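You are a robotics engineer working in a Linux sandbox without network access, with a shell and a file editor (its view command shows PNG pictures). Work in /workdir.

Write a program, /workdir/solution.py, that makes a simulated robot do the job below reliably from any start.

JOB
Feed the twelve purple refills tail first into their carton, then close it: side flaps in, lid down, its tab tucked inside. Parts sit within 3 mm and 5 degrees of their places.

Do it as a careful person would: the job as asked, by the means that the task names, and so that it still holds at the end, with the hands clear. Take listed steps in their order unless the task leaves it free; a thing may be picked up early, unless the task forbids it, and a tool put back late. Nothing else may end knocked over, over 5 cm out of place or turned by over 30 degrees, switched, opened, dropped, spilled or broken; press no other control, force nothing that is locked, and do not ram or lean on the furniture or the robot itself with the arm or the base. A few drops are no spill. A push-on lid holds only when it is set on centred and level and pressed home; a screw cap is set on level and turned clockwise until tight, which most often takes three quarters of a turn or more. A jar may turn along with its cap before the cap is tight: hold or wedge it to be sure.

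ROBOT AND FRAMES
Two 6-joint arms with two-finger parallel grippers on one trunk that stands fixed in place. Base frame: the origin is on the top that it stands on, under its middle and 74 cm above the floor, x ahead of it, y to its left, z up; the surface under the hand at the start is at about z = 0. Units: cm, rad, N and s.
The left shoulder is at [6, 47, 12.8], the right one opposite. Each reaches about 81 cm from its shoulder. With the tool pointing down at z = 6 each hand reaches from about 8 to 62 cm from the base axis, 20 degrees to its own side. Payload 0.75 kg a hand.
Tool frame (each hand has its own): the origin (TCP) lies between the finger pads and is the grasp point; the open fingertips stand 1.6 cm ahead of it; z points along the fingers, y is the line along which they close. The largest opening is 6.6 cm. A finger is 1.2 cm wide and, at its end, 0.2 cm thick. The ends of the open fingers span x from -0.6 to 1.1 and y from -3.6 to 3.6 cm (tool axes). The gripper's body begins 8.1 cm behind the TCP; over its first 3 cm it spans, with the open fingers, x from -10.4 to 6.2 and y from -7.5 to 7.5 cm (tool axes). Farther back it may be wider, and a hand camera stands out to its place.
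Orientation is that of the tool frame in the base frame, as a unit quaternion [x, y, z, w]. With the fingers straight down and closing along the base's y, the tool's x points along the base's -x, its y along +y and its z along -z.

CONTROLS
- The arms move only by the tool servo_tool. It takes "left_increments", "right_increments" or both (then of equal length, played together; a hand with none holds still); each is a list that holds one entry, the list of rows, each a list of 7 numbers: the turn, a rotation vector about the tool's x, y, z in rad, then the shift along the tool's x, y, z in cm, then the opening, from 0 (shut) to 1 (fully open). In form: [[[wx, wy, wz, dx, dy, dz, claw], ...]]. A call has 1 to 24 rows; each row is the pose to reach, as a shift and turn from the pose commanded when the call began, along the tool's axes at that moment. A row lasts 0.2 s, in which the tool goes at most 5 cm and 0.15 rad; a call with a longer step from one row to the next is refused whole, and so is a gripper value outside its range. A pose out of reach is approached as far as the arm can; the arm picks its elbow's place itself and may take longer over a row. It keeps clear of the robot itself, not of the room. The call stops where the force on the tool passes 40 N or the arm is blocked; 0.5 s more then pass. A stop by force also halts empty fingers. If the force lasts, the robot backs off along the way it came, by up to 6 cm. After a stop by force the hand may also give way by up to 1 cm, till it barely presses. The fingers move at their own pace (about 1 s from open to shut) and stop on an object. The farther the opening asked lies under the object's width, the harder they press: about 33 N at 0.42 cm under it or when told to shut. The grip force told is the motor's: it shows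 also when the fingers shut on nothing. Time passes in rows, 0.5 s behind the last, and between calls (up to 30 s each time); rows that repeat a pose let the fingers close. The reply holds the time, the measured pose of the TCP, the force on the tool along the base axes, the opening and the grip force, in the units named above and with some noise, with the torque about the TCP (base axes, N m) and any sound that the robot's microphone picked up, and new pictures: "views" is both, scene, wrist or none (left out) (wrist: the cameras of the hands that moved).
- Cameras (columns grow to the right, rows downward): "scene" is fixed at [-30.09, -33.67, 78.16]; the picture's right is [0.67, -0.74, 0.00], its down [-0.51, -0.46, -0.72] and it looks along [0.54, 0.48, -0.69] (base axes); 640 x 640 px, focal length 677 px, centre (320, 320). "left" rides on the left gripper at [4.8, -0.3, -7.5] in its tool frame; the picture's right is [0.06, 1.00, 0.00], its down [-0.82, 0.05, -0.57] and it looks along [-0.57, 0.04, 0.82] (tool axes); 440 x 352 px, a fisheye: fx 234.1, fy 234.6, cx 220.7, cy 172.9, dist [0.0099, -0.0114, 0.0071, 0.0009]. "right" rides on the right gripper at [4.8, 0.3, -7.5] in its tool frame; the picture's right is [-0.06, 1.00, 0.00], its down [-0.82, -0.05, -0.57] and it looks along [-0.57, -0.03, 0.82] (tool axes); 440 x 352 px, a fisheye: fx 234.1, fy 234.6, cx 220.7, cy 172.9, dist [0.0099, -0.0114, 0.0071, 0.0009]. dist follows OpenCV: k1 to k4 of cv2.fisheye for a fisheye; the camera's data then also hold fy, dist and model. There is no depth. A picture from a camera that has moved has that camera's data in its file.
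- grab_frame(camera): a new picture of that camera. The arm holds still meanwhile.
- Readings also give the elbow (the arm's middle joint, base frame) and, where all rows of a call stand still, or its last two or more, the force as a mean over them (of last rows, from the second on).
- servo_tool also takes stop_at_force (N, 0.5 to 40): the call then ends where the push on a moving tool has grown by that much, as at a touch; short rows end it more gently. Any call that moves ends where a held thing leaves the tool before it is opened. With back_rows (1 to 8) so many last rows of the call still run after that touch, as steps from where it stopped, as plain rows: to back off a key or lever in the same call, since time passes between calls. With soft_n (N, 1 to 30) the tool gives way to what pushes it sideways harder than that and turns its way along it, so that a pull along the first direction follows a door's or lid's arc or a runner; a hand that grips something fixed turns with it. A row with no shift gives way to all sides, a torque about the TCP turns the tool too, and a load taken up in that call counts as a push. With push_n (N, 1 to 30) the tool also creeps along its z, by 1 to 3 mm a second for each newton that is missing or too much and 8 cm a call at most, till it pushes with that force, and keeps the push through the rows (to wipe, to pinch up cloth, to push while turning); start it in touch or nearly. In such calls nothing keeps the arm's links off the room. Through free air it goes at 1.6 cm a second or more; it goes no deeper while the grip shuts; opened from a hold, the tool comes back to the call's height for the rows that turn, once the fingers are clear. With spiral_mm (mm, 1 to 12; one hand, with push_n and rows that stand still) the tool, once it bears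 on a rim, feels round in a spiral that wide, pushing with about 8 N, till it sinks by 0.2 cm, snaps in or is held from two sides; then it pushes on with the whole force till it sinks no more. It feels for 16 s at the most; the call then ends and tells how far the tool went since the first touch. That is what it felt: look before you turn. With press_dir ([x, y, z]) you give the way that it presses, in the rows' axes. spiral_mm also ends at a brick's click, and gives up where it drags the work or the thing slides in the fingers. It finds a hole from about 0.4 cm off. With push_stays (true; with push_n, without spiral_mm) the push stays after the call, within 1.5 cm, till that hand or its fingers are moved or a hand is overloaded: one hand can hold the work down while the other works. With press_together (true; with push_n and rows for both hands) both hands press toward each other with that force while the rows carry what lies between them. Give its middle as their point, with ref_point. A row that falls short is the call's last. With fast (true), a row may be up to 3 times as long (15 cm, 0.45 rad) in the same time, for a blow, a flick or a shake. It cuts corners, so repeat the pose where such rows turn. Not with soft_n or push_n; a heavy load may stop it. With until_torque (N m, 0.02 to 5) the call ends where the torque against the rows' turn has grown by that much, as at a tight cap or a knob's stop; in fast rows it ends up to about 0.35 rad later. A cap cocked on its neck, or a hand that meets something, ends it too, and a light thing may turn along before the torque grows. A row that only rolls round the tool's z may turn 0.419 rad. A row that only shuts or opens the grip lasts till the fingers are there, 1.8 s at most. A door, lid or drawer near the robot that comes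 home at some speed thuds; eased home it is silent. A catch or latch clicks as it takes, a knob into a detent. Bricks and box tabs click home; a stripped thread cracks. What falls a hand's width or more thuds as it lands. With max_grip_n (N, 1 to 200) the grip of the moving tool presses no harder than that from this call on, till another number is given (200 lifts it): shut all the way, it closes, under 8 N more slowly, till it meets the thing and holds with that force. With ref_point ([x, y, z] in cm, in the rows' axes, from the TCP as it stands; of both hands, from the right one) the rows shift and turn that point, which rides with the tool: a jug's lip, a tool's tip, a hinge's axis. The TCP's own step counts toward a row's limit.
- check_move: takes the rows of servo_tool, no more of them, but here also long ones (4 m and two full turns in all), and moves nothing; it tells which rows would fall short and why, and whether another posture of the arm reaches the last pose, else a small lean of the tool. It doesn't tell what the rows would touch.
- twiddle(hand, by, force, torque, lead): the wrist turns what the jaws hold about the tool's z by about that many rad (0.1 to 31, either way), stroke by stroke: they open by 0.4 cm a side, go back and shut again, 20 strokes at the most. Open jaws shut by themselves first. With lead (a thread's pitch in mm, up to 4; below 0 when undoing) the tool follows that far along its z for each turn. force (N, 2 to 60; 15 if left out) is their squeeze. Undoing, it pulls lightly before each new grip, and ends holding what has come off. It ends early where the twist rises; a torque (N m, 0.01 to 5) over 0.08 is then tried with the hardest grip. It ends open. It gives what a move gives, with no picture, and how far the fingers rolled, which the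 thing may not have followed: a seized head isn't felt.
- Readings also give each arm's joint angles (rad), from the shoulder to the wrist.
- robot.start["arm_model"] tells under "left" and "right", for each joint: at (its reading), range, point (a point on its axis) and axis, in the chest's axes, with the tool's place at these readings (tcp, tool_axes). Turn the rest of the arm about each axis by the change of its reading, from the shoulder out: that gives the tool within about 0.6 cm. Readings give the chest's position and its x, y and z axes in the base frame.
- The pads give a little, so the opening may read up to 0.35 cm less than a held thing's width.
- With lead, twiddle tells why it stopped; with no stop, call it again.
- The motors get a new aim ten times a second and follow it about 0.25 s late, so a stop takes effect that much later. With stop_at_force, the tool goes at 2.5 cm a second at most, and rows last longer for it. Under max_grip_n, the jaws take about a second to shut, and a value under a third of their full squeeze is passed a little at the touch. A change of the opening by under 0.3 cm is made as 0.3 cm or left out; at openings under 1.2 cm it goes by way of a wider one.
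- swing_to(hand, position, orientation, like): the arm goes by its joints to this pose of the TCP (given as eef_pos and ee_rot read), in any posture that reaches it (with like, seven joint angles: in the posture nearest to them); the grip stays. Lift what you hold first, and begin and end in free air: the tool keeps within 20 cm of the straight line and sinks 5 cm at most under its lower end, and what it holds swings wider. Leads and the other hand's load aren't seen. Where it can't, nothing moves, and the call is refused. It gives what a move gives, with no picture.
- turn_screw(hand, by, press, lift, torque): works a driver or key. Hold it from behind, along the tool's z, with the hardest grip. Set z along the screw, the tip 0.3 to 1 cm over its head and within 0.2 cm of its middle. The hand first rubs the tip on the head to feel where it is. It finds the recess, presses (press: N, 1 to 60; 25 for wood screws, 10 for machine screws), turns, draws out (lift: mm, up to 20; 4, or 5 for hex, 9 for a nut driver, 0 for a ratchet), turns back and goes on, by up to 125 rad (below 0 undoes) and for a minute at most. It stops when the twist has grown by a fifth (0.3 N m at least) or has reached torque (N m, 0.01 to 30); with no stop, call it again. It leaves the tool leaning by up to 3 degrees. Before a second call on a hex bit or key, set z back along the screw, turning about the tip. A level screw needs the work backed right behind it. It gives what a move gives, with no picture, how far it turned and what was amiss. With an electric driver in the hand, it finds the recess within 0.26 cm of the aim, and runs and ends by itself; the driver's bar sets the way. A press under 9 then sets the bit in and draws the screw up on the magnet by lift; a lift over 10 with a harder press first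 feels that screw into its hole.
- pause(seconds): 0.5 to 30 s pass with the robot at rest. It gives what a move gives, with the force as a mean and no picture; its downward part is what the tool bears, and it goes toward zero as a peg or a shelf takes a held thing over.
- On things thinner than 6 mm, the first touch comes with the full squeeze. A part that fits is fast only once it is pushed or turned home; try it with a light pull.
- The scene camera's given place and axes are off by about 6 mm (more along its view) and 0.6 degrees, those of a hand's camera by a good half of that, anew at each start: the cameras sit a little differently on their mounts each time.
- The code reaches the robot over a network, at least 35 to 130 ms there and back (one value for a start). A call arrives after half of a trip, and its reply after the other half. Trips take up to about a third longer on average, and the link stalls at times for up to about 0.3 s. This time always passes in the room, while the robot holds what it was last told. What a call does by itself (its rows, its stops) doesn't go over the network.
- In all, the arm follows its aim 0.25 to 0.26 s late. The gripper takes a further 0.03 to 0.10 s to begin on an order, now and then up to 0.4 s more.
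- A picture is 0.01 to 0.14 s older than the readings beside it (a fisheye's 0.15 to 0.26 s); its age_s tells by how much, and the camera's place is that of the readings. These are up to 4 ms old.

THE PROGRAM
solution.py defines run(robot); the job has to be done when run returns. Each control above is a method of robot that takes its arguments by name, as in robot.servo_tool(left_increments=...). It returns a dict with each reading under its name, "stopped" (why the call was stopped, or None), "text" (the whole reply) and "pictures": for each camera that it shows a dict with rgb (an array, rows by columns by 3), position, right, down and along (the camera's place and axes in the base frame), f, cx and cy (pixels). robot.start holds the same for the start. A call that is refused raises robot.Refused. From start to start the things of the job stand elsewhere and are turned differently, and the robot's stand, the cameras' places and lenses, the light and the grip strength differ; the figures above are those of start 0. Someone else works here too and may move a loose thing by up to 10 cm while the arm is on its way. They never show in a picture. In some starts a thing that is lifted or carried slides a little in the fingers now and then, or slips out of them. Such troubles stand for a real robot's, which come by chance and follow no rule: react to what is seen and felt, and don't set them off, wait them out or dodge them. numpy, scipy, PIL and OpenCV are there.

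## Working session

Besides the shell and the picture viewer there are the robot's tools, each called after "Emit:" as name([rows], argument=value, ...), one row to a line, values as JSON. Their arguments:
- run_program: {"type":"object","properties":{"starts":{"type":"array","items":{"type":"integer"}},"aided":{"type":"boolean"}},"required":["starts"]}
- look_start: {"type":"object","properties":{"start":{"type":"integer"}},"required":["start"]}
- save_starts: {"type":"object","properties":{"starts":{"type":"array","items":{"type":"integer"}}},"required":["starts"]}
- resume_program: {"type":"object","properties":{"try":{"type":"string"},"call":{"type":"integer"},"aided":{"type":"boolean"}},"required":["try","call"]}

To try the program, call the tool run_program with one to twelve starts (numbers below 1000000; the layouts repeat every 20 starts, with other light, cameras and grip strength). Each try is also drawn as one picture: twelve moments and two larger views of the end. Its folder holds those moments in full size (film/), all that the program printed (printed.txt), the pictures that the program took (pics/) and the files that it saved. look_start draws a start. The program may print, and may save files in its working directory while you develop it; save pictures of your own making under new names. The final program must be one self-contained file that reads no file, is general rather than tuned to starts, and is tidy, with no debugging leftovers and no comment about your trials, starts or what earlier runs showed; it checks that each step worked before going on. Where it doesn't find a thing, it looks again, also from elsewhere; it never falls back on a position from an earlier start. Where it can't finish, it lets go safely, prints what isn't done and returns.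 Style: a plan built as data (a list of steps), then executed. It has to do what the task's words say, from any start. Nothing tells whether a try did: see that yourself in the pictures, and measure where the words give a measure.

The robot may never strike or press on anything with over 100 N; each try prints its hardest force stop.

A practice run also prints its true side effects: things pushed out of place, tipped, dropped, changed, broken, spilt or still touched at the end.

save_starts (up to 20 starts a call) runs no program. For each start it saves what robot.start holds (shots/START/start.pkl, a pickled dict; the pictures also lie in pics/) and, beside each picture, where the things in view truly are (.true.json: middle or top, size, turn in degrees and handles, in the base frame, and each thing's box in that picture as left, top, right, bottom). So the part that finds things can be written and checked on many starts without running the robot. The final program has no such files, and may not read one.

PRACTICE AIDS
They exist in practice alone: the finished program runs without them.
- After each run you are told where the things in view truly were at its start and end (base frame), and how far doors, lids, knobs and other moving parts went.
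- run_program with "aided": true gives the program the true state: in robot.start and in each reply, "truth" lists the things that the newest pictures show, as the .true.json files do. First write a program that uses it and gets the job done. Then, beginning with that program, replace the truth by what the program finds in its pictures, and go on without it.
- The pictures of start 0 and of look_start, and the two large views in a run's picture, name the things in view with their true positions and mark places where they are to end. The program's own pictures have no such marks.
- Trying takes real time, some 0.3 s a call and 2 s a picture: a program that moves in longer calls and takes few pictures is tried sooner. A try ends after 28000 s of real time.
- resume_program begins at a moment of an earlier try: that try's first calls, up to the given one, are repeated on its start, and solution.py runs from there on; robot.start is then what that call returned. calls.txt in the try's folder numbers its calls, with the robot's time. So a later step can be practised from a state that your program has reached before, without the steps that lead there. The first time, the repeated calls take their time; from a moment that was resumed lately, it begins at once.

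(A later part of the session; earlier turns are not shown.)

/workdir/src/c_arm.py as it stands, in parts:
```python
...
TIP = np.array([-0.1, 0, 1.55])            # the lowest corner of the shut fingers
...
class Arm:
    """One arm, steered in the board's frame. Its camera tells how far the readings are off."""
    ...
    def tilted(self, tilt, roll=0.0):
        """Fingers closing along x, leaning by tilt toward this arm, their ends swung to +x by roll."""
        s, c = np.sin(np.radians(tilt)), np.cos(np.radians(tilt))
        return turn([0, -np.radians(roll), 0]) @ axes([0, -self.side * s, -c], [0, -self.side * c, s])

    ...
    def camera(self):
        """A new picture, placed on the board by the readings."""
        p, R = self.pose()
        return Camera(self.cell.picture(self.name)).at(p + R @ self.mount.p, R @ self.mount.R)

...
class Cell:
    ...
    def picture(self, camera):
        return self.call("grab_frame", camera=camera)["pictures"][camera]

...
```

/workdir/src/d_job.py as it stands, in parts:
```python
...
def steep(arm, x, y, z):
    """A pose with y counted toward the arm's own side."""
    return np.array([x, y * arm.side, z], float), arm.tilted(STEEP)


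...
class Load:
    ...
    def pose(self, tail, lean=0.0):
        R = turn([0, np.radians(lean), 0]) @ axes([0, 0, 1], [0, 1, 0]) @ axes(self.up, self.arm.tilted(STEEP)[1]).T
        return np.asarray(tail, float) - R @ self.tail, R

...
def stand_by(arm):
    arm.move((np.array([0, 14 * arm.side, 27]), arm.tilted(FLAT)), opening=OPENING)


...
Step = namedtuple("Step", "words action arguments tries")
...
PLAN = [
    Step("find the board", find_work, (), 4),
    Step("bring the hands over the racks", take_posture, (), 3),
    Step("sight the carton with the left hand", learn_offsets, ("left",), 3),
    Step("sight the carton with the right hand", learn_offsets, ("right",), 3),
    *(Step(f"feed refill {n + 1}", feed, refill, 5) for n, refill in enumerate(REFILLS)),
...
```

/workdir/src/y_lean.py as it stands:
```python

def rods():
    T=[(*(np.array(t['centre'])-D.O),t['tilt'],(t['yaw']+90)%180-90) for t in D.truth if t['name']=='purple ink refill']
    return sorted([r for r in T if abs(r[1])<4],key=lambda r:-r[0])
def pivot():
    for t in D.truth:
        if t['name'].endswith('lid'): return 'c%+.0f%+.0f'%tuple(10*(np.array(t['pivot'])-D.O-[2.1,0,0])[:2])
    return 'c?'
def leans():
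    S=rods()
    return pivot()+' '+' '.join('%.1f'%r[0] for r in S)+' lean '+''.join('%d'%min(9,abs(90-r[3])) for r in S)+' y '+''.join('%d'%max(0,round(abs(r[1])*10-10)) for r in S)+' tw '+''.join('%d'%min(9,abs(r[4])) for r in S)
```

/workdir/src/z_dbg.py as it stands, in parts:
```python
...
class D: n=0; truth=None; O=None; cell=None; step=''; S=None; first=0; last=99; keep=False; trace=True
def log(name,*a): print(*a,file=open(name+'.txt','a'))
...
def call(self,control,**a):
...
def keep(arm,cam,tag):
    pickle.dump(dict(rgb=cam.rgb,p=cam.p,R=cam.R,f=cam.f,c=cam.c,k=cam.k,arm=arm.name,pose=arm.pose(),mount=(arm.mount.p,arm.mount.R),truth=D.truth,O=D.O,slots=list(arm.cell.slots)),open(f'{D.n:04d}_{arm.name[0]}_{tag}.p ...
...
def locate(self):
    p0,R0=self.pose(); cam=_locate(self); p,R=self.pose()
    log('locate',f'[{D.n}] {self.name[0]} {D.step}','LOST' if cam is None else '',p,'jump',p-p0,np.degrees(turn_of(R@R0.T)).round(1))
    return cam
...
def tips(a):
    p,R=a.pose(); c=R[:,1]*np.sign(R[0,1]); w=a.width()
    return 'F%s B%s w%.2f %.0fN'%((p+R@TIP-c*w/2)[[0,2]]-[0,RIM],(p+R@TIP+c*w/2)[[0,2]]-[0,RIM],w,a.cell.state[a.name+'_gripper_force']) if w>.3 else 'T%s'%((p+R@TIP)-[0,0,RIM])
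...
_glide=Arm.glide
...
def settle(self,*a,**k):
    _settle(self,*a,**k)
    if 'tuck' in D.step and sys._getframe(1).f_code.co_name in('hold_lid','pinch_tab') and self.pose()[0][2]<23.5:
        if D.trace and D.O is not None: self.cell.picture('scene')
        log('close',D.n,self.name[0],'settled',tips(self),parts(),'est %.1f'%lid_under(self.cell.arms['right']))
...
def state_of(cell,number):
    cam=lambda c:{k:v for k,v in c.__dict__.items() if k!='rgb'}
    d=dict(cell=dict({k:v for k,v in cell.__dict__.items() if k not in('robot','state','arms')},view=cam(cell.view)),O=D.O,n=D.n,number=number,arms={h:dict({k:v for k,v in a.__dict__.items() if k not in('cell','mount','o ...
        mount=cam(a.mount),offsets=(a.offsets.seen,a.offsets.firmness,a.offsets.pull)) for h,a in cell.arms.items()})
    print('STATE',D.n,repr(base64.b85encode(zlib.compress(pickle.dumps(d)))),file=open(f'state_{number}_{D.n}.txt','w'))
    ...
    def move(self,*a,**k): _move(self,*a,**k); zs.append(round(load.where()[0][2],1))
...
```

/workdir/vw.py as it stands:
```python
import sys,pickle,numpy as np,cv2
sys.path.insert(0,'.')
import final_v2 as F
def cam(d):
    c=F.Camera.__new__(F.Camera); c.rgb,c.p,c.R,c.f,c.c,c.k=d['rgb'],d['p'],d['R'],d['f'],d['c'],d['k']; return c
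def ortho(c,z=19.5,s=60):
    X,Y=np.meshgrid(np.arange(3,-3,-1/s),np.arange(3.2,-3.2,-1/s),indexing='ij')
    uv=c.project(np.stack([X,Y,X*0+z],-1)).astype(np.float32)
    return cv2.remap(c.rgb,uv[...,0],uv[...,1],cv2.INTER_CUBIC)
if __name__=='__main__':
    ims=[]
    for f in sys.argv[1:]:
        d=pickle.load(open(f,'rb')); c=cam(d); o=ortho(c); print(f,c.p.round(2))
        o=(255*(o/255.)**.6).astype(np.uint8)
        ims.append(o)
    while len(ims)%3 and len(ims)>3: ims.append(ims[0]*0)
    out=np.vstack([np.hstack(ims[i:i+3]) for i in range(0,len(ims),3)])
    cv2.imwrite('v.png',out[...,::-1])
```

```bash
cd /workdir; cat sim3.py; head -40 sim1.py; python3 -c "import mujoco; print(mujoco.__version__)"; nproc; cat runs/119_start1021/ob.txt | tail -40; for r in 124 125 126; do echo $r; cat runs/${r}_start1021/ob.txt; done
```

```text
import numpy as np,sys
from sim2 import tails,rng,G,H,L
AL=np.radians(1.25); LIFT=np.radians(.3)
def project(h,half,wall):
    off=half*np.arange(12); g=h+off
    c=np.concatenate([np.zeros((len(g),1)),np.cumsum(g,1)],1)
    i,j=np.arange(12)[:,None],np.arange(12)[None,:]
    M=np.where(j>=i,(c[:,None,1:]-c[:,:-1,None])/np.maximum(j-i+1,1),-9)
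    A=np.maximum.accumulate(M[:,:,::-1],2)[:,:,::-1]; A=np.where(j>=i,A,9).min(1)
    return np.clip(A,-wall+off[-1],wall)-off
def play(h,v,t,half,tc,phi,base,dt=.005,wall=2.04):
    # phi: tilt in cm at head height (steps,n); base: slide
    pa=np.diff(phi,2,axis=0,prepend=phi[:1],append=phi[-1:])/dt**2; ba=np.diff(base,2,axis=0,prepend=base[:1],append=base[-1:])/dt**2
    for k in range(len(phi)):
        th=(h-t)/H; a=G*H*(th-AL*np.clip((th+2*tc*v/H)/LIFT,-1,1))+(G*phi[k]-pa[k]-1.5*H/L*ba[k])[:,None]
        v=v+a*dt; n=project(h+v*dt,half,wall); v=(n-h)/dt; h=n
    return h,v
def pulse(a,speed,dwell,T,dt=.005):
    s=np.arange(0,T,dt)[:,None]-.02; up=abs(a)/speed
    return np.sign(a)*np.clip(np.minimum(s,2*up+dwell-s)*speed,0,abs(a))
def ramp(a,speed,T,dt=.005):
    s=np.arange(0,T,dt)[:,None]-.02
    return np.sign(a)*np.clip(s*speed,0,abs(a))
def start(n,half,first=1.77,pitch=.322):
    t=tails(n,first,pitch,half,.05)+rng.normal(0,.04,(n,1)); return t,np.tile(2.04-half*np.arange(12),(n,1)).astype(float),np.zeros((n,12))
def ok(h,t): return abs(h-t).max(1)<.15
if __name__=='__main__':
    n=30; mode=sys.argv[1]; half=float(sys.argv[2]); tc=float(sys.argv[3])
    if mode=='slide': P=[(a,s) for a in (.15,.22,.3) for s in (1.5,3,6)]
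    else: P=[(a,s,d) for a in (.15,.22,.3,.38) for s,d in ((3,0),(3,.15),(3,.4),(1.5,0))]
    A=np.repeat(np.array(P),n,0); t,h,v=start(len(A),half); out=[]
    for k in range(8):
        sg=(-1)**k
        if mode=='slide': b=ramp(sg*A[:,0],A[:,1],1.8); h,v=play(h,v,t,half,tc,0*b,b)
        else: p=pulse(-sg*A[:,0],A[:,1],A[:,2],2.0); h,v=play(h,v,t,half,tc,p,0*p)
        out.append((abs(h-t).max(1)<.3).reshape(-1,n).mean(1))
    print(mode,half,tc)
    for p,o in zip(P,np.array(out).T): print(' ',p,*('%3d'%(100*x) for x in o))
import numpy as np,sys
from scipy.optimize import isotonic_regression
rng=np.random.default_rng(0)
L=18.;G=981*1.5/L
def project(h,v,half,wall):
    # inelastic contacts along a chain, h descending
    for _ in range(6):
        for s in (0,1):
            a,b=h[:,s:-1:2],h[:,s+1::2]; pen=np.maximum(0,half-(a-b)); a+=pen/2; b-=pen/2
        h[:,0]=np.minimum(h[:,0],wall); h[:,-1]=np.maximum(h[:,-1],-wall)
def settle(h,v,t,half,wall,alpha,tc,lift,T=1.6,dt=0.002):
    for _ in range(int(T/dt)):
        th=(h-t)/L; a=G*L*(th-alpha*np.clip((th+2*tc*v/L)/lift,-1,1))
        v=v+a*dt; n=h+v*dt; project(n,v,half,wall); v=(n-h)/dt; h=n
    return h
def touching(h,half,wall,s):
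    g=h if s>0 else -h[:,::-1]
    m=np.cumprod(np.c_[g[:,:1]>wall-0.01,(g[:,:-1]-g[:,1:])<half+0.01],1)
    return m if s>0 else m[:,::-1]
def trial(pitch,bias,tc,vs,n=200,N=6,th=0.39,alpha=1.25,kicks=16):
    t=bias+pitch*(2.5-np.arange(N))+rng.normal(0,.06,(n,N)); h=np.tile(2.07-th*np.arange(N),(n,1)).astype(float); out=[]
    h=settle(h,h*0,t,th,2.07,np.radians(alpha),tc,np.radians(.3),.5)
    for k in range(kicks):
        s=1 if k%2==0 else -1
        v=-s*touching(h,th,2.07,s)*vs(k,n)[:,None]
        h=settle(h,v,t,th,2.07,np.radians(alpha),tc,np.radians(.3))
        out.append((abs(h-t).max(1)<.2).mean())
    return out
if __name__=='__main__':
  for pitch in (.65,.6,.56):
    for tc in (.005,.01,.02):
        print('pitch',pitch,'tc',tc,end=' : ')
        for v0 in (5,6,7,8,9,10):
            o=trial(pitch,0,tc,lambda k,n:v0*(1+rng.normal(0,.12,n)),n=100)
            print('v%g %.2f/%.2f'%(v0,o[0],o[-1]),end='  ')
        print(flush=True)
3.10.0
2
52   held c-0-1 1.7:3/1 |     go0 e [-0.13 -0.04  0.  ] [-0.17  0.34  0.1 ] mid [ 1.66 -1.35]
55   held c-0-1 1.8:3 |     go2 e [-0.02 -0.03 -0.03] [-0.01  0.11 -0.08] mid [ 1.74 -1.36]
61 1 c-1-1 -0.2:3/13 | 
88   held c-0+1 -2.0:2 | 1.5:3    go0 e [ 0.01 -0.1  -0.08] [-0.1  -0.04  0.17] mid [1.57 1.25]
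94 2 c-0+1 0.1:1/13 | 1.9:3/3
117   held c-0-1 1.8:3/2 1.2:3 | 1.9:2/2    go0 e [ 0.05 -0.02  0.  ] [-0.17 -0.01 -0.19] mid [ 1.14 -1.33]
123 3 c-0-1 1.8:3/2 1.3:3/2 | 1.9:2/1
149   held c-0+1 1.8:2/2 1.4:1/2 | 2.0:3/1 0.9:3    go0 e [ 0.02 -0.15 -0.18] [-0.3 -0.1 -0.4] mid [0.92 1.23]
151   held c-0+1 1.8:2/2 1.4:1/2 | 2.0:3/1 0.8:3    go1 e [-0.   -0.03  0.04] [ 0.12 -0.13 -0.09] mid [0.9  1.29]
157 4 c-0+1 1.8:2/2 1.4:1/2 | 2.0:3/1 0.8:1
182   held c-0-1 1.8:3/2 1.4:3/2 0.5:3 | 2.0:2/1 1.1:-1/2    go0 e [ 0.04 -0.02 -0.05] [ 0.14  0.03 -0.06] mid [ 0.48 -1.37]
188 5 c-0-1 1.8:3/2 1.4:3/2 0.8:3/3 | 2.0:2/1 1.1:-1/2
210   held c-0+1 1.8:2/2 1.4:1/2 0.8:1/2 | 2.0:3/1 1.1:1/2 0.2:3    go0 e [ 0.02 -0.07 -0.07] [-0.13 -0.02 -0.03] mid [0.29 1.28]
216 6 c-0+1 1.8:2/2 1.4:1/2 0.7:1/2 | 2.0:3/1 1.1:1/2 0.2:3/1
239   held c-0-1 1.8:3/2 1.4:3/2 0.7:3/2 -0.2:3 | 2.0:2/1 1.0:0/2 0.4:1/2    go0 e [-0.02 -0.05 -0.03] [-0.06 -0.18  0.2 ] mid [-0.26 -1.37]
245 7 c-0-1 1.8:3/2 1.4:3/2 0.7:3/2 -0.3:3 | 2.0:2/1 1.1:0/2 0.4:1/2
267   held c-0+1 1.8:2/2 1.4:1/2 0.8:1/2 0.1:2/2 | 2.0:3/1 1.1:1/2 0.4:3/2 -0.5:3    go0 e [-0.03 -0.02 -0.  ] [-0.09  0.05  0.01] mid [-0.41  1.32]
273 8 c-0+1 1.8:2/2 1.4:1/2 0.8:1/2 0.1:2/2 | 2.0:3/1 1.1:1/2 0.4:3/2 -0.1:2/3
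296   held c-0+0 1.8:3/2 1.4:2/2 0.8:2/2 0.2:3/3 -0.9:3 | 1.9:3/1 1.0:0/2 0.4:2/2 -0.1:1/3    go0 e [-0.02 -0.06 -0.04] [-0.09  0.03  0.1 ] mid [-0.89 -1.37]
302 9 c-0+0 1.8:3/2 1.4:2/2 0.8:2/2 0.2:3/3 -0.4:2/4 | 1.9:3/1 1.0:0/2 0.4:2/2 -0.1:1/3
324   held c-1+1 1.8:2/1 1.3:2/1 0.7:1/1 0.2:2/2 -0.4:2/2 | 1.9:3/1 1.0:1/1 0.4:3/2 -0.1:2/2 -1.0:2    go0 e [ 0.16 -0.03  0.14] [ 0.08 -0.2  -0.17] mid [-0.91  1.29]
326   held c-1+1 1.8:2/1 1.3:2/1 0.7:1/1 0.2:2/2 -0.5:2/2 | 1.9:3/1 1.0:1/1 0.4:3/2 -0.1:2/2 -1.1:3    go1 e [-0.01  0.01  0.04] [ 0.11 -0.08 -0.02] mid [-1.06  1.33]
332 10 c-1+1 1.8:2/1 1.3:2/1 0.7:1/1 0.2:2/2 -0.5:2/2 | 1.9:3/1 1.0:1/1 0.4:3/2 -0.1:2/2 -1.1:3
355   held c-1+0 1.8:3/1 1.3:2/1 0.7:2/1 0.2:3/2 -0.4:3/2 -1.3:2 | 1.9:3/1 1.0:0/1 0.4:2/2 -0.2:1/2 -0.8:2/2    go0 e [0.25 0.1  0.07] [ 0.21 -0.21  0.06] mid [-1.3  -1.27]
358   held c-1+0 1.8:3/1 1.3:3/1 0.7:2/1 0.2:3/2 -0.4:3/2 -1.6:3 | 1.9:3/1 1.0:0/1 0.4:2/2 -0.2:1/2 -0.8:2/2    go2 e [-0.05 -0.02  0.09] [-0.05  0.06  0.02] mid [-1.57 -1.35]
364 11 c-1+0 1.8:3/1 1.3:3/1 0.7:2/1 0.2:3/2 -0.4:3/2 -1.6:3 | 1.9:3/1 1.0:0/1 0.4:2/2 -0.2:1/2 -0.8:2/2
386   held c-1+0 1.7:2/1 1.3:2/1 0.6:2/1 0.1:2/2 -0.5:2/2 -1.1:1/4 | 1.9:3/1 1.0:1/1 0.4:3/2 -0.2:2/2 -0.7:3/3 -1.8:2    go0 e [-0.03 -0.06  0.08] [0.04 0.09 0.23] mid [-1.71  1.27]
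392 12 c-1+0 1.7:2/1 1.3:2/1 0.7:2/1 0.1:2/2 -0.5:2/2 -1.1:1/4 | 1.9:3/1 1.0:1/1 0.4:3/2 -0.2:2/2 -0.7:3/3 -1.3:2/4
124
397 begin c-1+0 1.9 1.7 1.3 1.0 0.7 0.4 0.1 -0.2 -0.5 -0.7 -1.1 -1.3 lean 111112222344 y 322123222312 tw 205120000013
407 in [ 1.33 -0.29 19.48] c-1+0 1.9 1.8 1.3 1.0 0.7 0.4 0.2 -0.1 -0.5 -0.7 -1.1 -1.3 lean 111112222344 y 322123222322 tw 969575443334
410 pushed [ 0.89 -0.31 19.54] c-5+0 1.7 1.6 1.1 0.8 0.5 0.2 0.0 -0.3 -0.6 -0.9 -1.2 -1.5 lean 111100001123 y 322123222322 tw 489999998746
414 out c-0+0 2.0 1.9 1.4 1.1 0.8 0.5 0.3 0.0 -0.3 -0.5 -0.9 -1.1 lean 111112223345 y 322123222322 tw 404110000002
422 in [ 0.74 -0.4  19.46] c-0-1 2.0 1.9 1.4 1.1 0.8 0.6 0.3 0.0 -0.2 -0.5 -0.8 -1.1 lean 011122333445 y 233032313221 tw 999999998968
425 pushed [ 0.08 -0.44 19.47] c-0-1 2.0 1.9 1.4 1.1 0.8 0.6 0.0 -0.3 -0.5 -0.8 -1.1 -1.4 lean 011122011233 y 233032313231 tw 999999999999
429 out c-0+0 2.0 1.9 1.4 1.1 0.8 0.6 0.3 0.1 -0.2 -0.4 -0.8 -1.0 lean 011122334455 y 322123222322 tw 615210001102
125
397 begin c-1+0 1.9 1.7 1.3 1.0 0.7 0.4 0.1 -0.2 -0.5 -0.7 -1.1 -1.3 lean 111112222344 y 322123222312
406 in [ 0.04 -0.35 19.44] c-1+0 1.9 1.7 1.3 1.0 0.6 0.4 0.1 -0.2 -0.5 -0.8 -1.1 -1.4 lean 111112222234 y 322123212312
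    [-0.47 -0.24 19.45]
    [-0.94 -0.22 19.43]
410 pushed [-0.94 -0.22 19.43] c-1+0 1.9 1.7 1.2 1.0 0.7 0.4 0.1 -0.7 -1.0 -1.3 -1.6 -1.9 lean 011112211100 y 322123212312
413 up [-1.03 -0.03 19.98] c-1+0 1.9 1.7 1.2 1.0 0.7 0.4 0.1 -0.7 -1.1 -1.3 -1.6 -1.9 lean 011112222100 y 322123222312
422 in [ 1.01 -0.26 19.47] c-1+0 1.9 1.7 1.2 1.0 0.6 0.4 0.1 -0.7 -1.1 -1.3 -1.7 -1.9 lean 011111222100 y 322123222322
    [ 0.57 -0.09 19.48]
    [ 0.34 -0.09 19.45]
426 pushed [ 0.34 -0.09 19.45] c-1+0 1.9 1.7 1.1 0.6 0.3 0.0 -0.2 -0.7 -1.1 -1.3 -1.7 -1.9 lean 010111022100 y 322113222312
429 up [ 0.28  0.12 20.17] c-1+0 1.9 1.6 1.1 0.2 -0.1 -0.4 -0.6 -0.9 -1.2 -1.4 -1.8 -2.0 lean 000443333211 y 322113222312
436 in [ 1.55 -0.08 19.47] c-1+0 1.9 1.6 1.1 0.2 -0.1 -0.4 -0.6 -0.9 -1.2 -1.4 -1.8 -2.0 lean 000443333211 y 322123222312
    [ 1.19 -0.1  19.46]
439 pushed [ 1.19 -0.1  19.46] c-1+0 1.8 1.4 0.5 0.2 -0.1 -0.4 -0.6 -0.9 -1.2 -1.5 -1.8 -2.0 lean 014443333211 y 321113222312
442 up [ 1.04  0.07 19.97] c-1+0 1.8 1.0 0.5 0.2 -0.1 -0.4 -0.7 -0.9 -1.2 -1.5 -1.8 -2.0 lean 044443333211 y 321113222312
446 out c-1+0 1.8 1.0 0.5 0.2 -0.1 -0.4 -0.7 -0.9 -1.2 -1.5 -1.8 -2.0 lean 044443333211 y 321113222312
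126
397 begin c-1+0 1.9 1.7 1.3 1.0 0.7 0.4 0.1 -0.2 -0.5 -0.7 -1.1 -1.3 lean 111112222344 y 322123222312
405 in [ 0.12 -0.12 19.45] c-1+0 1.9 1.7 1.3 1.0 0.7 0.4 0.2 -0.1 -0.5 -0.7 -1.1 -1.3 lean 111112222344 y 322123222312
    [-0.31 -0.11 19.45]
    [-0.53 -0.1  19.46]
409 pushed [-0.53 -0.1  19.46] c-1+0 1.9 1.7 1.2 1.0 0.7 0.4 0.2 -0.5 -0.8 -1.0 -1.4 -1.6 lean 011112200122 y 322123222312
412 up [-0.65  0.12 19.98] c-1+0 1.9 1.7 1.3 1.0 0.7 0.4 0.2 -0.1 -0.4 -0.6 -1.0 -1.2 lean 011112233345 y 322123222312
421 in [ 1.05 -0.14 19.46] c-1+0 1.9 1.7 1.3 1.0 0.7 0.4 0.2 -0.1 -0.4 -0.6 -1.0 -1.2 lean 011112233445 y 322123222322
    [ 0.83 -0.16 19.46]
    [ 0.67 -0.1  19.46]
425 pushed [ 0.67 -0.1  19.46] c-1+0 1.9 1.8 1.3 1.0 0.5 0.2 0.0 -0.3 -0.5 -0.8 -1.1 -1.4 lean 011101112234 y 322123222312
428 up [ 0.55  0.15 20.  ] c-1+0 1.9 1.8 1.3 1.0 0.7 0.5 0.2 0.0 -0.3 -0.5 -0.9 -1.1 lean 011122233455 y 322123222312
432 out c-1+0 1.9 1.8 1.3 1.0 0.7 0.5 0.2 0.0 -0.3 -0.5 -0.9 -1.1 lean 011122233455 y 322123222312
```

```bash
cd /workdir; ls -t v | head -40; ls -t pics | head; ls runs/119_start1021 | head -60
```

```text
leaf.png
tw.png
a.png
a1.png
b.png
frames.pkl
rect.pkl
sheet.pkl
0061_l_fill.pkl
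0094_r_fill.pkl
0123_l_fill.pkl
0157_r_fill.pkl
0188_l_fill.pkl
0216_r_fill.pkl
0245_l_fill.pkl
0273_r_fill.pkl
0302_l_fill.pkl
0332_r_fill.pkl
0364_l_fill.pkl
0392_r_fill.pkl
0397_l_fill.pkl
0401_l_fill.pkl
all.txt
calls.txt
carry.txt
film
film.png
held.txt
lead.txt
locate.txt
log.txt
ob.txt
pics
printed.txt
release.txt
solution.py
state_16_393.txt
state_4_27.txt
truth.txt
```

View /workdir/v/leaf.png

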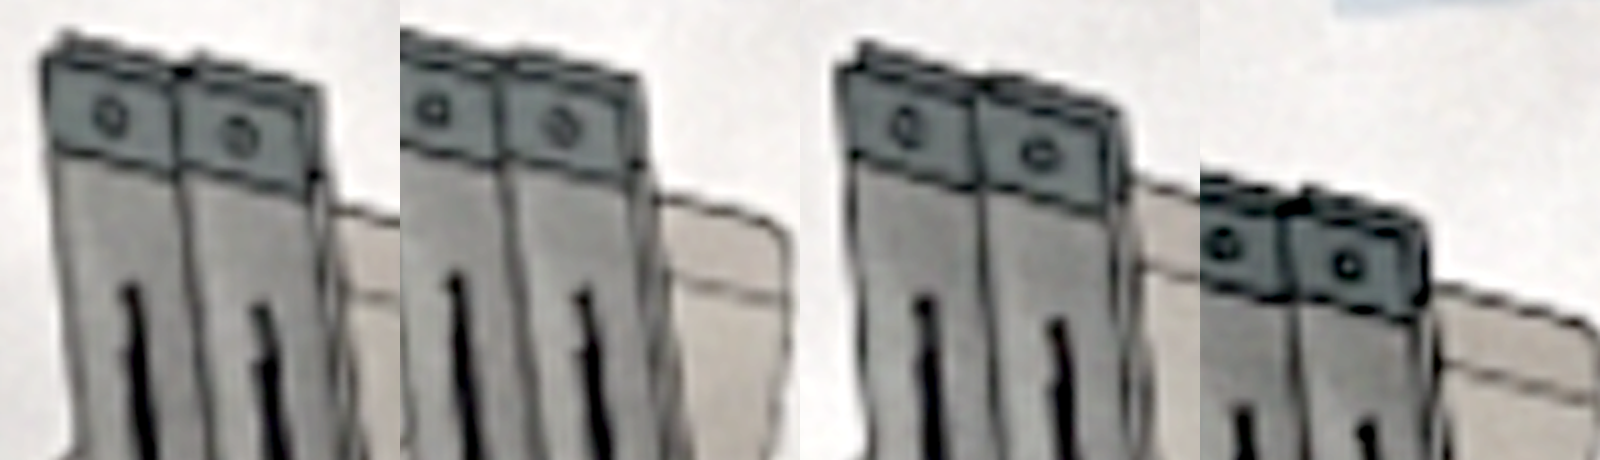

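```bash
cd /workdir; cat > src/e89.py <<'EOF'

def peek(arm,tag,wait=1.0):
    if wait: arm.cell.call('pause',seconds=wait)
    cam=arm.camera(); log('ob',D.n,tag,leans()); return cam
def nail(arm,x,z,tilt=32):
    R=arm.tilted(tilt)
    return np.array([x,-.1*arm.side,z])-R@TIP,R
def tipof(arm):
    p,R=arm.pose(); return p+R@TIP
def stroke(arm,x0,goal,z=19.2):
    arm.move(nail(arm,x0+.3,20.6),opening=0,speed=1); arm.locate()
    arm.move(nail(arm,x0,20.1),speed=.5); arm.settle(nail(arm,x0,20.1))
    arm.move(nail(arm,x0,z),speed=.25)
    a=tipof(arm); way=[a]
    for k in range(8):
        gap=goal-tipof(arm)[0]
        if gap>-.1: break
        p,R=arm.pose(); arm.move((p+[max(gap,-.7),0,a[2]-.15-tipof(arm)[2]],R),speed=.12); way.append(tipof(arm))
    peek(arm,'pushed %s'%' '.join('%.2f'%w[0] for w in way),0)
    p,R=arm.pose(); arm.move((p+[0,0,1.0],R),speed=.2); peek(arm,'up %s'%tipof(arm))
def comb(cell,attempt):
    arm=cell.arms['left']
    arm.move(steep(arm,0,4,28),nail(arm,0,24),opening=4); arm.locate(); peek(arm,'begin')
    for a,b in ((-.25,-1.25),(.25,-.62),(.72,-.03),(1.18,.55),(1.6,1.15)): stroke(arm,a,b)
    arm.move(nail(arm,0,23)); arm.move(steep(arm,-.5,.5,24.5),opening=5.3); keep(arm,peek(arm,'out'),'fill')
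    arm.move(steep(arm,0,4,28),steep(arm,0,12,27)); state_of(cell,17)
PLAN[16:]=[Step('comb',comb,(),1)]
EOF
./mk.sh a_geo.py b_board.py c_arm.py d_job.py z_dbg.py y_lean.py s_state.py e89.py
```

```text
(no output)
```

Emit:
resume_program(try="119_start1021", call=393, aided=true)

```text
start 1021: the program ran to its end; ended at 597 s after 70 calls; force stops 0; side effects: none; picture: runs/127_start1021/film.png
truly, at the start (base frame, cm): purple ink refill middle [14.8, 14.0, 10.3], turned 180.0 degrees; purple ink refill middle [22.8, 14.0, 10.3], turned 180.0 degrees; purple ink refill middle [14.8, 18.5, 10.3], turned 180.0 degrees; purple ink refill middle [22.8, 18.5, 10.3], turned 180.0 degrees; purple ink refill middle [14.8, 23.0, 10.3], turned 180.0 degrees; purple ink refill middle [22.8, 23.0, 10.3], turned 180.0 degrees; purple ink refill middle [14.8, -13.0, 10.3], turned 180.0 degrees; purple ink refill middle [22.8, -13.0, 10.3], turned 180.0 degrees; purple ink refill middle [14.8, -17.5, 10.3], turned 180.0 degrees; purple ink refill middle [22.8, -17.5, 10.3], turned 180.0 degrees; purple ink refill middle [14.8, -22.0, 10.3], turned 180.0 degrees; purple ink refill middle [22.8, -22.0, 10.3], turned 180.0 degrees; purple ink carton tuck tab middle [23.4, 0.5, 24.1], turned to 12.0 degrees (shut 100.0, open 0.0); purple ink carton lid middle [22.0, 0.5, 21.7], turned to 122.0 degrees (shut 0.0, open 150.0); purple ink carton left flap middle [19.0, 3.6, 21.1], turned to 112.0 degrees (shut 0.0, open 140.0); purple ink carton right flap middle [19.0, -2.7, 21.0], turned to 118.0 degrees (shut 0.0, open 140.0)
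truly, at the end (base frame, cm): purple ink refill middle [17.6, -0.7, 10.5], turned 0.0 degrees; purple ink refill middle [17.0, -0.7, 10.5], turned 1.0 degrees; purple ink refill middle [18.7, -0.7, 10.5], turned -1.0 degrees; purple ink refill middle [18.2, -0.7, 10.5], turned 0.0 degrees; purple ink refill middle [20.4, -0.7, 10.5], turned 148.0 degrees; purple ink refill middle [19.3, -0.6, 10.5], turned -5.0 degrees; purple ink refill middle [17.4, 1.8, 10.5], turned 0.0 degrees; purple ink refill middle [16.8, 1.7, 10.5], turned -2.0 degrees; purple ink refill middle [18.5, 1.8, 10.5], turned 0.0 degrees; purple ink refill middle [17.9, 1.7, 10.5], turned 0.0 degrees; purple ink refill middle [20.6, 1.8, 10.5], turned -3.0 degrees; purple ink refill middle [19.0, 1.6, 10.5], turned 1.0 degrees; purple ink carton left flap middle [18.9, 3.8, 20.9], turned to 126.7 degrees (shut 0.0, open 140.0); purple ink carton right flap middle [18.9, -2.6, 21.0], turned to 118.1 degrees (shut 0.0, open 140.0); purple ink carton tuck tab middle [23.6, 0.5, 24.0], turned to 12.0 degrees (shut 100.0, open 0.0); purple ink carton lid middle [22.1, 0.5, 21.6], turned to 125.0 degrees (shut 0.0, open 150.0)
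truly, parts that move: purple ink carton tuck tab turns from 100 (shut) to 0 (open) degrees: 12 at the start, 12 to 12 on the way, 12 at the end; purple ink carton lid turns from 0 (shut) to 150 (open) degrees: 122 at the start, 122 to 126 on the way, 125 at the end; purple ink carton left flap turns from 0 (shut) to 140 (open) degrees: 112 at the start, 112 to 126.7 on the way, 126.7 at the end; purple ink carton right flap turns from 0 (shut) to 140 (open) degrees: 118 at the start, 118 to 118.1 on the way, 118.1 at the end
Done: twelve refills are in the carton, and it is closed.
lef 126.7 lid 125 rig 118.1 tuc 12 [2. 0.]
```

```bash
cd /workdir; cat runs/127_start1021/ob.txt
```

```text
397 begin c-1+0 1.9 1.7 1.3 1.0 0.7 0.4 0.1 -0.2 -0.5 -0.7 -1.1 -1.3 lean 111112222344 y 322123222312 tw 205120000013
405 pushed -0.29 -0.95 -1.25 c-1+0 1.9 1.7 1.3 1.0 0.6 0.4 0.1 -0.2 -0.5 -1.2 -1.5 -1.8 lean 111112222011 y 322123222312 tw 205120100913
408 up [-1.31  0.14 19.66] c-1+0 1.9 1.7 1.3 1.0 0.6 0.4 0.1 -0.2 -0.5 -1.1 -1.6 -1.9 lean 111112222000 y 322123222312 tw 205120100113
418 pushed 0.29 -0.22 -0.63 c-1+0 1.9 1.7 1.2 1.0 0.7 0.4 0.1 -0.6 -0.9 -1.2 -1.6 -1.9 lean 011112211000 y 322123212312 tw 205120090199
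421 up [-0.73 -0.12 19.84] c-1+0 1.9 1.7 1.2 1.0 0.7 0.4 0.1 -0.5 -0.8 -1.1 -1.6 -1.9 lean 011112200000 y 322123222312 tw 205120001144
431 pushed 0.75 0.25 -0.12 c-1+0 1.8 1.6 1.1 0.9 0.5 0.2 -0.3 -0.6 -0.9 -1.2 -1.6 -1.9 lean 000000111000 y 322123222322 tw 999999001099
434 up [-0.21 -0.09 20.11] c-1+0 1.8 1.6 1.1 0.9 0.5 0.2 -0.2 -0.5 -0.8 -1.1 -1.6 -1.9 lean 000000000000 y 322123222322 tw 456551000055
444 pushed 1.19 0.69 0.55 c-1+0 1.8 1.6 0.8 0.6 0.3 0.0 -0.3 -0.6 -0.9 -1.2 -1.6 -1.9 lean 002211111000 y 322123222322 tw 991110001099
447 up [ 0.43  0.05 19.86] c-1+0 1.8 1.6 0.5 0.2 -0.1 -0.3 -0.6 -0.9 -1.2 -1.4 -1.8 -2.0 lean 004443333211 y 321123222322 tw 525110000012
455 pushed 1.48 1.27 1.09 c-1+0 1.8 1.6 0.5 0.2 -0.1 -0.3 -0.6 -0.9 -1.2 -1.4 -1.8 -2.0 lean 004443332211 y 321123222322 tw 395110000012
458 up [ 1.04  0.07 19.75] c-1+0 1.8 1.6 0.5 0.2 -0.1 -0.3 -0.6 -0.9 -1.2 -1.4 -1.8 -2.0 lean 004443332211 y 321123222322 tw 395110000012
462 out c-1+0 1.8 1.6 0.5 0.2 -0.1 -0.3 -0.6 -0.9 -1.2 -1.4 -1.8 -2.0 lean 004443332211 y 321123222322 tw 395110000012
```

```bash
cd /workdir; sed -i 's/,(1.18,.55),(1.6,1.15))/)/' src/e89.py; ./mk.sh a_geo.py b_board.py c_arm.py d_job.py z_dbg.py y_lean.py s_state.py e89.py; cat src/y_close.py; cat runs/117_start1021/close.txt 2>/dev/null | head -60; ls runs/11[0-7]*/close.txt
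```

```text
def must(a):
    if a.locate() is None: raise Trouble('lost')
def at(a,x,y,h,w=0,roll=0,tilt=68):
    """pose with the FRONT fingertip's inner corner at x,y,RIM+h"""
    R=a.tilted(tilt)@turn([0,0,np.radians(roll)*a.side]) if roll>0 else a.tilted(tilt,roll)
    c=R[:,1]*np.sign(R[0,1])
    return np.array([x,y*a.side,RIM+h])+c*w/2-R@TIP,R
def tips(a):
    p,R=a.pose(); c=R[:,1]*np.sign(R[0,1]); w=a.width()
    return 'F%s B%s'%((p+R@TIP-c*w/2)-[0,0,RIM],(p+R@TIP+c*w/2)[[0,2]]-[0,RIM]) if w>.3 else 'T%s'%((p+R@TIP)-[0,0,RIM])
def glide(a,A,B,n,blind=False,**o):
    """from one (x,y,h,w,roll) to another in n rows, the opening in step"""
    way=[np.array(A)+(np.array(B)-np.array(A))*(i+1)/n for i in range(n)]
    aims=list(a.rows([at(a,*q) for q in way],9,at(a,*A) if blind else None)); assert len(aims)==n,(len(aims),n)
    p0,R0=a.aim
    rows=[[*map(float, turn_of(R0.T @ R)), *map(float, R0.T @ (p - p0)), float(q[3]/6.6)] for (p,R,_),q in zip(aims,way)]
    a.cell.call('servo_tool',**{a.name+'_increments':[rows+rows[-1:]]},**o); a.aim,a.slack,a.claw=aims[-1][:2],aims[-1][2],B[3]/6.6
def script(cell,steps,log=None):
    """modes: m move, s settle, g glide, b blind glide; l locate; o keep a picture"""
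    for hand,mode,*q in steps:
        a=cell.arms['left' if hand=='L' else 'right']; o=q.pop() if q and isinstance(q[-1],dict) else {}
        if q: q=(list(q)+[0,0,68][len(q)-3:])
        if 'm' in mode: a.move(at(a,*q),claw=q[3]/6.6,**o)
        if 'g' in mode or 'b' in mode: glide(a,a.q,q,o.pop('n',6),'b' in mode,**o)
        if 'w' in mode: a.grip(q[3]/6.6,**o)
        if 'l' in mode: a.locate()
        if 's' in mode: a.settle(*at(a,*q),.12,3)
        if q: a.q=q
        if 'o' in mode: keep(a,a.camera(),'obs')
        if 'S' in mode: state_of(cell)
        if 'p' in mode or 'o' in mode:
            if 'p' in mode: cell.picture('scene')
            d={t['name'][18:]:t for t in D.truth if 'now' in t}
            print(D.n,hand,tuple(q[:4]),tips(a),'w%.2f'%a.width(),' '.join('%s %g'%(k[:3],v['now']) for k,v in sorted(d.items())),(np.array(d['lid']['pivot'])-D.O).round(1)[:2] if 'lid' in d else '',file=log,flush=True)
runs/113_start1021/close.txt
runs/113_start1384/close.txt
runs/114_start1021/close.txt
runs/114_start1384/close.txt
runs/115_start1021/close.txt
runs/115_start1384/close.txt
```

Emit:
resume_program(try="119_start1021", call=393, aided=true)

```text
start 1021: the program ran to its end; ended at 569 s after 44 calls; force stops 0; side effects: none; picture: runs/128_start1021/film.png
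truly, at the start (base frame, cm): purple ink refill middle [14.8, 14.0, 10.3], turned 180.0 degrees; purple ink refill middle [22.8, 14.0, 10.3], turned 180.0 degrees; purple ink refill middle [14.8, 18.5, 10.3], turned 180.0 degrees; purple ink refill middle [22.8, 18.5, 10.3], turned 180.0 degrees; purple ink refill middle [14.8, 23.0, 10.3], turned 180.0 degrees; purple ink refill middle [22.8, 23.0, 10.3], turned 180.0 degrees; purple ink refill middle [14.8, -13.0, 10.3], turned 180.0 degrees; purple ink refill middle [22.8, -13.0, 10.3], turned 180.0 degrees; purple ink refill middle [14.8, -17.5, 10.3], turned 180.0 degrees; purple ink refill middle [22.8, -17.5, 10.3], turned 180.0 degrees; purple ink refill middle [14.8, -22.0, 10.3], turned 180.0 degrees; purple ink refill middle [22.8, -22.0, 10.3], turned 180.0 degrees; purple ink carton tuck tab middle [23.4, 0.5, 24.1], turned to 12.0 degrees (shut 100.0, open 0.0); purple ink carton lid middle [22.0, 0.5, 21.7], turned to 122.0 degrees (shut 0.0, open 150.0); purple ink carton left flap middle [19.0, 3.6, 21.1], turned to 112.0 degrees (shut 0.0, open 140.0); purple ink carton right flap middle [19.0, -2.7, 21.0], turned to 118.0 degrees (shut 0.0, open 140.0)
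truly, at the end (base frame, cm): purple ink refill middle [18.0, -0.7, 10.5], turned 179.0 degrees; purple ink refill middle [17.2, -0.7, 10.5], turned 175.0 degrees; purple ink refill middle [19.3, -0.7, 10.5], turned 179.0 degrees; purple ink refill middle [18.6, -0.7, 10.5], turned 0.0 degrees; purple ink refill middle [20.4, -0.7, 10.5], turned 1.0 degrees; purple ink refill middle [19.9, -0.7, 10.5], turned -5.0 degrees; purple ink refill middle [17.7, 1.8, 10.5], turned 175.0 degrees; purple ink refill middle [16.9, 1.7, 10.5], turned 174.0 degrees; purple ink refill middle [18.9, 1.8, 10.5], turned 2.0 degrees; purple ink refill middle [18.3, 1.7, 10.5], turned 177.0 degrees; purple ink refill middle [20.6, 1.8, 10.5], turned 176.0 degrees; purple ink refill middle [19.6, 1.6, 10.5], turned -179.0 degrees; purple ink carton right flap middle [18.9, -2.6, 21.0], turned to 118.1 degrees (shut 0.0, open 140.0); purple ink carton left flap middle [18.9, 3.6, 21.1], turned to 112.7 degrees (shut 0.0, open 140.0); purple ink carton tuck tab middle [23.6, 0.6, 24.0], turned to 12.0 degrees (shut 100.0, open 0.0); purple ink carton lid middle [22.1, 0.6, 21.6], turned to 125.4 degrees (shut 0.0, open 150.0)
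truly, parts that move: purple ink carton tuck tab turns from 100 (shut) to 0 (open) degrees: 12 at the start, 12 to 12 on the way, 12 at the end; purple ink carton lid turns from 0 (shut) to 150 (open) degrees: 122 at the start, 122 to 126 on the way, 125.4 at the end; purple ink carton left flap turns from 0 (shut) to 140 (open) degrees: 112 at the start, 112 to 112.7 on the way, 112.7 at the end; purple ink carton right flap turns from 0 (shut) to 140 (open) degrees: 118 at the start, 118 to 118.1 on the way, 118.1 at the end
Done: twelve refills are in the carton, and it is closed.
lef 112.7 lid 125.4 rig 118.1 tuc 12 [2.  0.1]
```

```bash
cd /workdir; cat runs/128_start1021/ob.txt; ls runs/128_start1021; python3 vw.py runs/119_start1021/0401_l_fill.pkl runs/128_start1021/*_fill.pkl runs/127_start1021/*_fill.pkl
```

```text
397 begin c-1+0 1.9 1.7 1.3 1.0 0.7 0.4 0.1 -0.2 -0.5 -0.7 -1.1 -1.3 lean 111112222344 y 322123222312 tw 205120000013
405 pushed -0.41 -0.85 -1.30 c-1+0 1.9 1.7 1.2 1.0 0.7 0.4 0.2 -0.1 -0.5 -1.1 -1.5 -1.7 lean 011112222011 y 322123222312 tw 305120000933
408 up [-1.38  0.03 20.03] c-1+1 1.9 1.7 1.2 1.0 0.7 0.4 0.1 -0.1 -0.5 -1.1 -1.6 -2.0 lean 011112222000 y 322123222312 tw 305120000313
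416 pushed 0.19 -0.39 -0.60 c-1+0 1.9 1.7 1.2 1.0 0.7 0.4 0.1 -0.5 -0.9 -1.1 -1.6 -1.9 lean 011112200000 y 322123212312 tw 305120190999
419 up [-0.73  0.11 19.88] c-1+0 1.9 1.7 1.2 1.0 0.7 0.4 0.1 -0.4 -0.8 -1.1 -1.6 -1.9 lean 011112200000 y 322123222312 tw 305120100334
429 pushed 0.64 0.07 0.06 c-1+0 1.9 1.7 1.2 1.0 0.7 0.1 -0.1 -0.5 -0.8 -1.1 -1.6 -1.9 lean 011110000000 y 322123222312 tw 305129299999
432 up [-0.16  0.27 19.56] c-1+1 1.8 1.6 1.1 0.8 0.5 0.1 -0.2 -0.5 -0.8 -1.1 -1.6 -1.9 lean 000000000000 y 322123222322 tw 415112031556
436 out c-1+1 1.8 1.6 1.1 0.8 0.5 0.1 -0.2 -0.5 -0.8 -1.1 -1.6 -1.9 lean 000000000000 y 322123222322 tw 415112031556
0436_l_fill.pkl
calls.txt
film
film.png
locate.txt
log.txt
ob.txt
pics
printed.txt
solution.py
state_17_437.txt
runs/119_start1021/0401_l_fill.pkl [-0.13  1.47 33.46]
runs/128_start1021/0436_l_fill.pkl [2.000e-02 1.070e+00 3.324e+01]
runs/127_start1021/0462_l_fill.pkl [-0.15  1.36 33.68]
```

View /workdir/v.png

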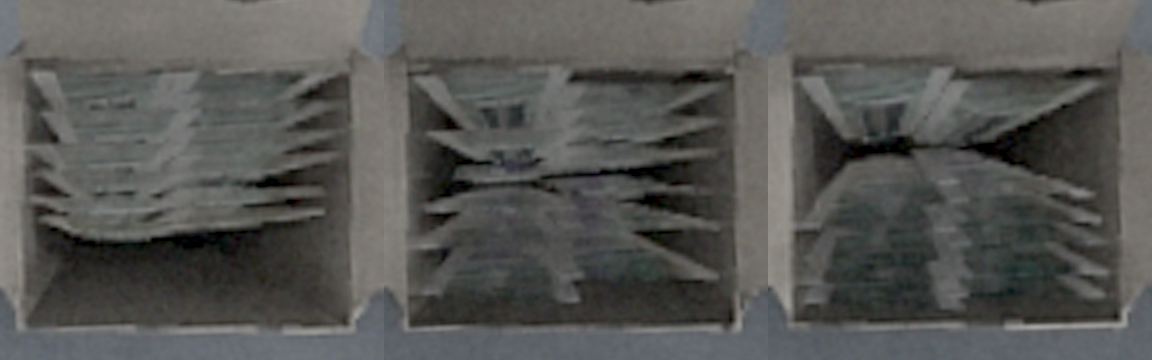

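```bash
cd /workdir; ./st.sh 128_start1021 17; cat > src/y_up.py <<'EOF'

def rods():
    T=[(*(np.array(t['centre'])-D.O),t['tilt'],(t['yaw']+90)%180-90) for t in D.truth if t['name']=='purple ink refill']
    return sorted([r for r in T if abs(r[1])<4],key=lambda r:-r[0])
def pivot():
    for t in D.truth:
        if t['name'].endswith('lid'): return 'c%+.0f%+.0f'%tuple(10*(np.array(t['pivot'])-D.O-[2.1,0,0])[:2])
    return 'c?'
def leans():
    S=rods()
    return pivot()+' '+' '.join('%d'%round(10*r[0]) for r in S)+' L'+''.join('%d'%min(9,abs(90-r[3])) for r in S)+' y'+''.join('%d'%max(0,round(abs(r[1])*10-10)) for r in S)+' tw'+''.join('%+d'%np.clip(r[4],-9,9) for r in S)
def peek(arm,tag,wait=1.0):
    if wait: arm.cell.call('pause',seconds=wait)
    cam=arm.camera(); log('ob',D.n,tag,leans()); return cam
def angles():
    d={t['name'][18:]:t for t in D.truth if 'now' in t}
    return ' '.join('%s%.0f'%(k[:3],v['now']) for k,v in sorted(d.items()))
def watch(arm,tag):
    arm.cell.picture('scene'); S=rods()
    log('ob',D.n,arm.name[0],tag,tips(arm),angles(),pivot(),'L'+''.join('%d'%min(9,abs(90-r[3])) for r in S))
EOF
cat > src/e90.py <<'EOF'
def rest(cell,attempt):
    arm=cell.arms['left']; arm.move(steep(arm,-.5,.5,26),opening=5.3)
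    for k in range(3): peek(arm,'rest',15)
    stand_by(arm)
_m=Arm.move
def move(self,*a,**k):
    _m(self,*a,**k)
    if self.pose()[0][2]<23.5 and sys._getframe(1).f_code.co_name!='settle': watch(self,sys._getframe(1).f_code.co_name)
Arm.move=move
def glide(self,*a,**k):
    ok=_glide(self,*a,**k); watch(self,'g '+sys._getframe(1).f_code.co_name); return ok
Arm.glide=glide
PLAN[17:]=[Step('rest',rest,(),1)]+PLAN[16:19]
EOF
./mk.sh a_geo.py b_board.py c_arm.py d_job.py z_dbg.py y_up.py s_state.py e90.py
```

```text
/workdir/runs/128_start1021/state_17_437.txt
```

Emit:
resume_program(try="128_start1021", call=44, aided=true)

```text
start 1021: the program ran to its end; ended at 174 s after 83 calls; force stops 0; side effects: none; picture: runs/129_start1021/film.png
truly, at the start (base frame, cm): purple ink refill middle [14.8, 14.0, 10.3], turned 180.0 degrees; purple ink refill middle [22.8, 14.0, 10.3], turned 180.0 degrees; purple ink refill middle [14.8, 18.5, 10.3], turned 180.0 degrees; purple ink refill middle [22.8, 18.5, 10.3], turned 180.0 degrees; purple ink refill middle [14.8, 23.0, 10.3], turned 180.0 degrees; purple ink refill middle [22.8, 23.0, 10.3], turned 180.0 degrees; purple ink refill middle [14.8, -13.0, 10.3], turned 180.0 degrees; purple ink refill middle [22.8, -13.0, 10.3], turned 180.0 degrees; purple ink refill middle [14.8, -17.5, 10.3], turned 180.0 degrees; purple ink refill middle [22.8, -17.5, 10.3], turned 180.0 degrees; purple ink refill middle [14.8, -22.0, 10.3], turned 180.0 degrees; purple ink refill middle [22.8, -22.0, 10.3], turned 180.0 degrees; purple ink carton tuck tab middle [23.4, 0.5, 24.1], turned to 12.0 degrees (shut 100.0, open 0.0); purple ink carton lid middle [22.0, 0.5, 21.7], turned to 122.0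 degrees (shut 0.0, open 150.0); purple ink carton left flap middle [19.0, 3.6, 21.1], turned to 112.0 degrees (shut 0.0, open 140.0); purple ink carton right flap middle [19.0, -2.7, 21.0], turned to 118.0 degrees (shut 0.0, open 140.0)
truly, at the end (base frame, cm): purple ink refill middle [18.5, 13.3, 10.3], turned 177.0 degrees; purple ink refill middle [26.4, 12.9, 10.3], turned 177.0 degrees; purple ink refill middle [18.7, 17.7, 10.3], turned 177.0 degrees; purple ink refill middle [26.5, 17.4, 10.3], turned 27.0 degrees; purple ink refill middle [20.1, -1.0, 10.5], turned -3.0 degrees; purple ink refill middle [26.9, 21.9, 10.3], turned 177.0 degrees; purple ink refill middle [16.6, -13.6, 10.3], turned -3.0 degrees; purple ink refill middle [25.1, -14.1, 10.3], turned 177.0 degrees; purple ink refill middle [16.4, -18.1, 10.3], turned -3.0 degrees; purple ink refill middle [25.0, -18.6, 10.3], turned 177.0 degrees; purple ink refill middle [16.7, -22.6, 10.3], turned 177.0 degrees; purple ink refill middle [24.8, -23.0, 10.3], turned 177.0 degrees; purple ink carton left flap middle [21.8, 2.6, 21.1], turned to 112.0 degrees (shut 0.0, open 140.0); purple ink carton tuck tab middle [26.1, -0.7, 24.2], turned to 12.0 degrees (shut 100.0, open 0.0); purple ink carton lid middle [24.8, -0.6, 21.7], turned to 120.8 degrees (shut 0.0, open 150.0); purple ink carton right flap middle [21.6, -2.5, 21.0], turned to 52.5 degrees (shut 0.0, open 140.0)
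truly, parts that move: purple ink carton tuck tab turns from 100 (shut) to 0 (open) degrees: 12 at the start, 12 to 12 on the way, 12 at the end; purple ink carton lid turns from 0 (shut) to 150 (open) degrees: 122 at the start, 120.8 to 122 on the way, 120.8 at the end; purple ink carton left flap turns from 0 (shut) to 140 (open) degrees: 112 at the start, 112 to 112 on the way, 112 at the end; purple ink carton right flap turns from 0 (shut) to 140 (open) degrees: 118 at the start, 19.6 to 118 on the way, 52.5 at the end
bring the lid down: the left hand's camera does not find the board
Not done: bring the lid down
lef 112 lid 120.8 rig 52.5 tuc 12 [ 4.8 -1.1]
```

```bash
cd /workdir; tail -3 runs/128_start1021/calls.txt | cut -c1-150; cat runs/129_start1021/ob.txt
```

```text
435 567.0 s pause
436 567.0 s grab_frame
437 569.2 s servo_tool
440 rest c-0+0 -7 L0 y0 tw+1
442 rest c-0+0 -7 L0 y0 tw+1
444 rest c-0+0 -7 L0 y0 tw+1
450 r fold_flap F[-3.12  1.79] B[3.39 2.8 ] w6.60 0N lef112 lid122 rig118 tuc12 c-0+0 L0
453 r fold_flap F[-1.11  0.77] B[-0.5   0.87] w0.62 0N lef112 lid122 rig118 tuc12 c-0+0 L0
457 r fold_flap T[-0.97 -2.43  0.94] lef112 lid122 rig82 tuc12 c-0+5 L0
459 r fold_flap T[-0.88 -1.43  0.58] lef112 lid122 rig26 tuc12 c-0+5 L0
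466 l fold_flap F[-3.36  1.81] B[3.01 3.41] w6.60 0N lef112 lid122 rig21 tuc12 c-0-1 L0
469 l fold_flap F[-0.62  0.75] B[5.73 2.44] w6.60 0N lef112 lid122 rig52 tuc12 c+17+1 L
474 l fold_flap F[0.15 0.5 ] B[6.51 2.17] w6.60 0N lef112 lid122 rig52 tuc12 c+19-19 L5
476 l fold_flap F[-0.25  0.88] B[6.09 2.61] w6.60 0N lef112 lid122 rig35 tuc12 c+19-30 L4
482 l g lower_lid F[-0.53  0.46] B[3.26 1.73] w4.03 0N lef112 lid121 rig33 tuc12 c+19-31 L4
484 l g lower_lid F[-0.76  0.31] B[2.03 1.42] w3.04 0N lef112 lid121 rig33 tuc12 c+19-32 L5
486 l g lower_lid F[-1.55  0.98] B[0.39 1.81] w2.14 0N lef112 lid121 rig33 tuc12 c+19-32 L5
488 r lower_lid T[-1.09 -2.8   0.97] lef112 lid121 rig52 tuc12 c+17-36 L5
490 r lower_lid T[-0.85 -5.01  1.58] lef112 lid121 rig52 tuc12 c+17-36 L5
497 r g meet_lid T[-0.51 -1.03  2.59] lef112 lid121 rig52 tuc12 c+27-11 L5
499 l lower_lid F[-1.05  0.88] B[1.54 1.97] w2.85 0N lef112 lid121 rig52 tuc12 c+27-11 L5
501 l lower_lid F[-1.16  1.31] B[1.44 2.39] w2.85 0N lef112 lid121 rig52 tuc12 c+27-11 L5
503 r g lower_lid T[-1.17 -1.1   1.69] lef112 lid121 rig52 tuc12 c+27-11 L5
505 r g press_lid T[-1.68 -1.1   0.35] lef112 lid121 rig52 tuc12 c+27-11 L5
507 r g press_lid T[-1.82 -1.12  3.12] lef112 lid121 rig52 tuc12 c+27-11 L5
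```

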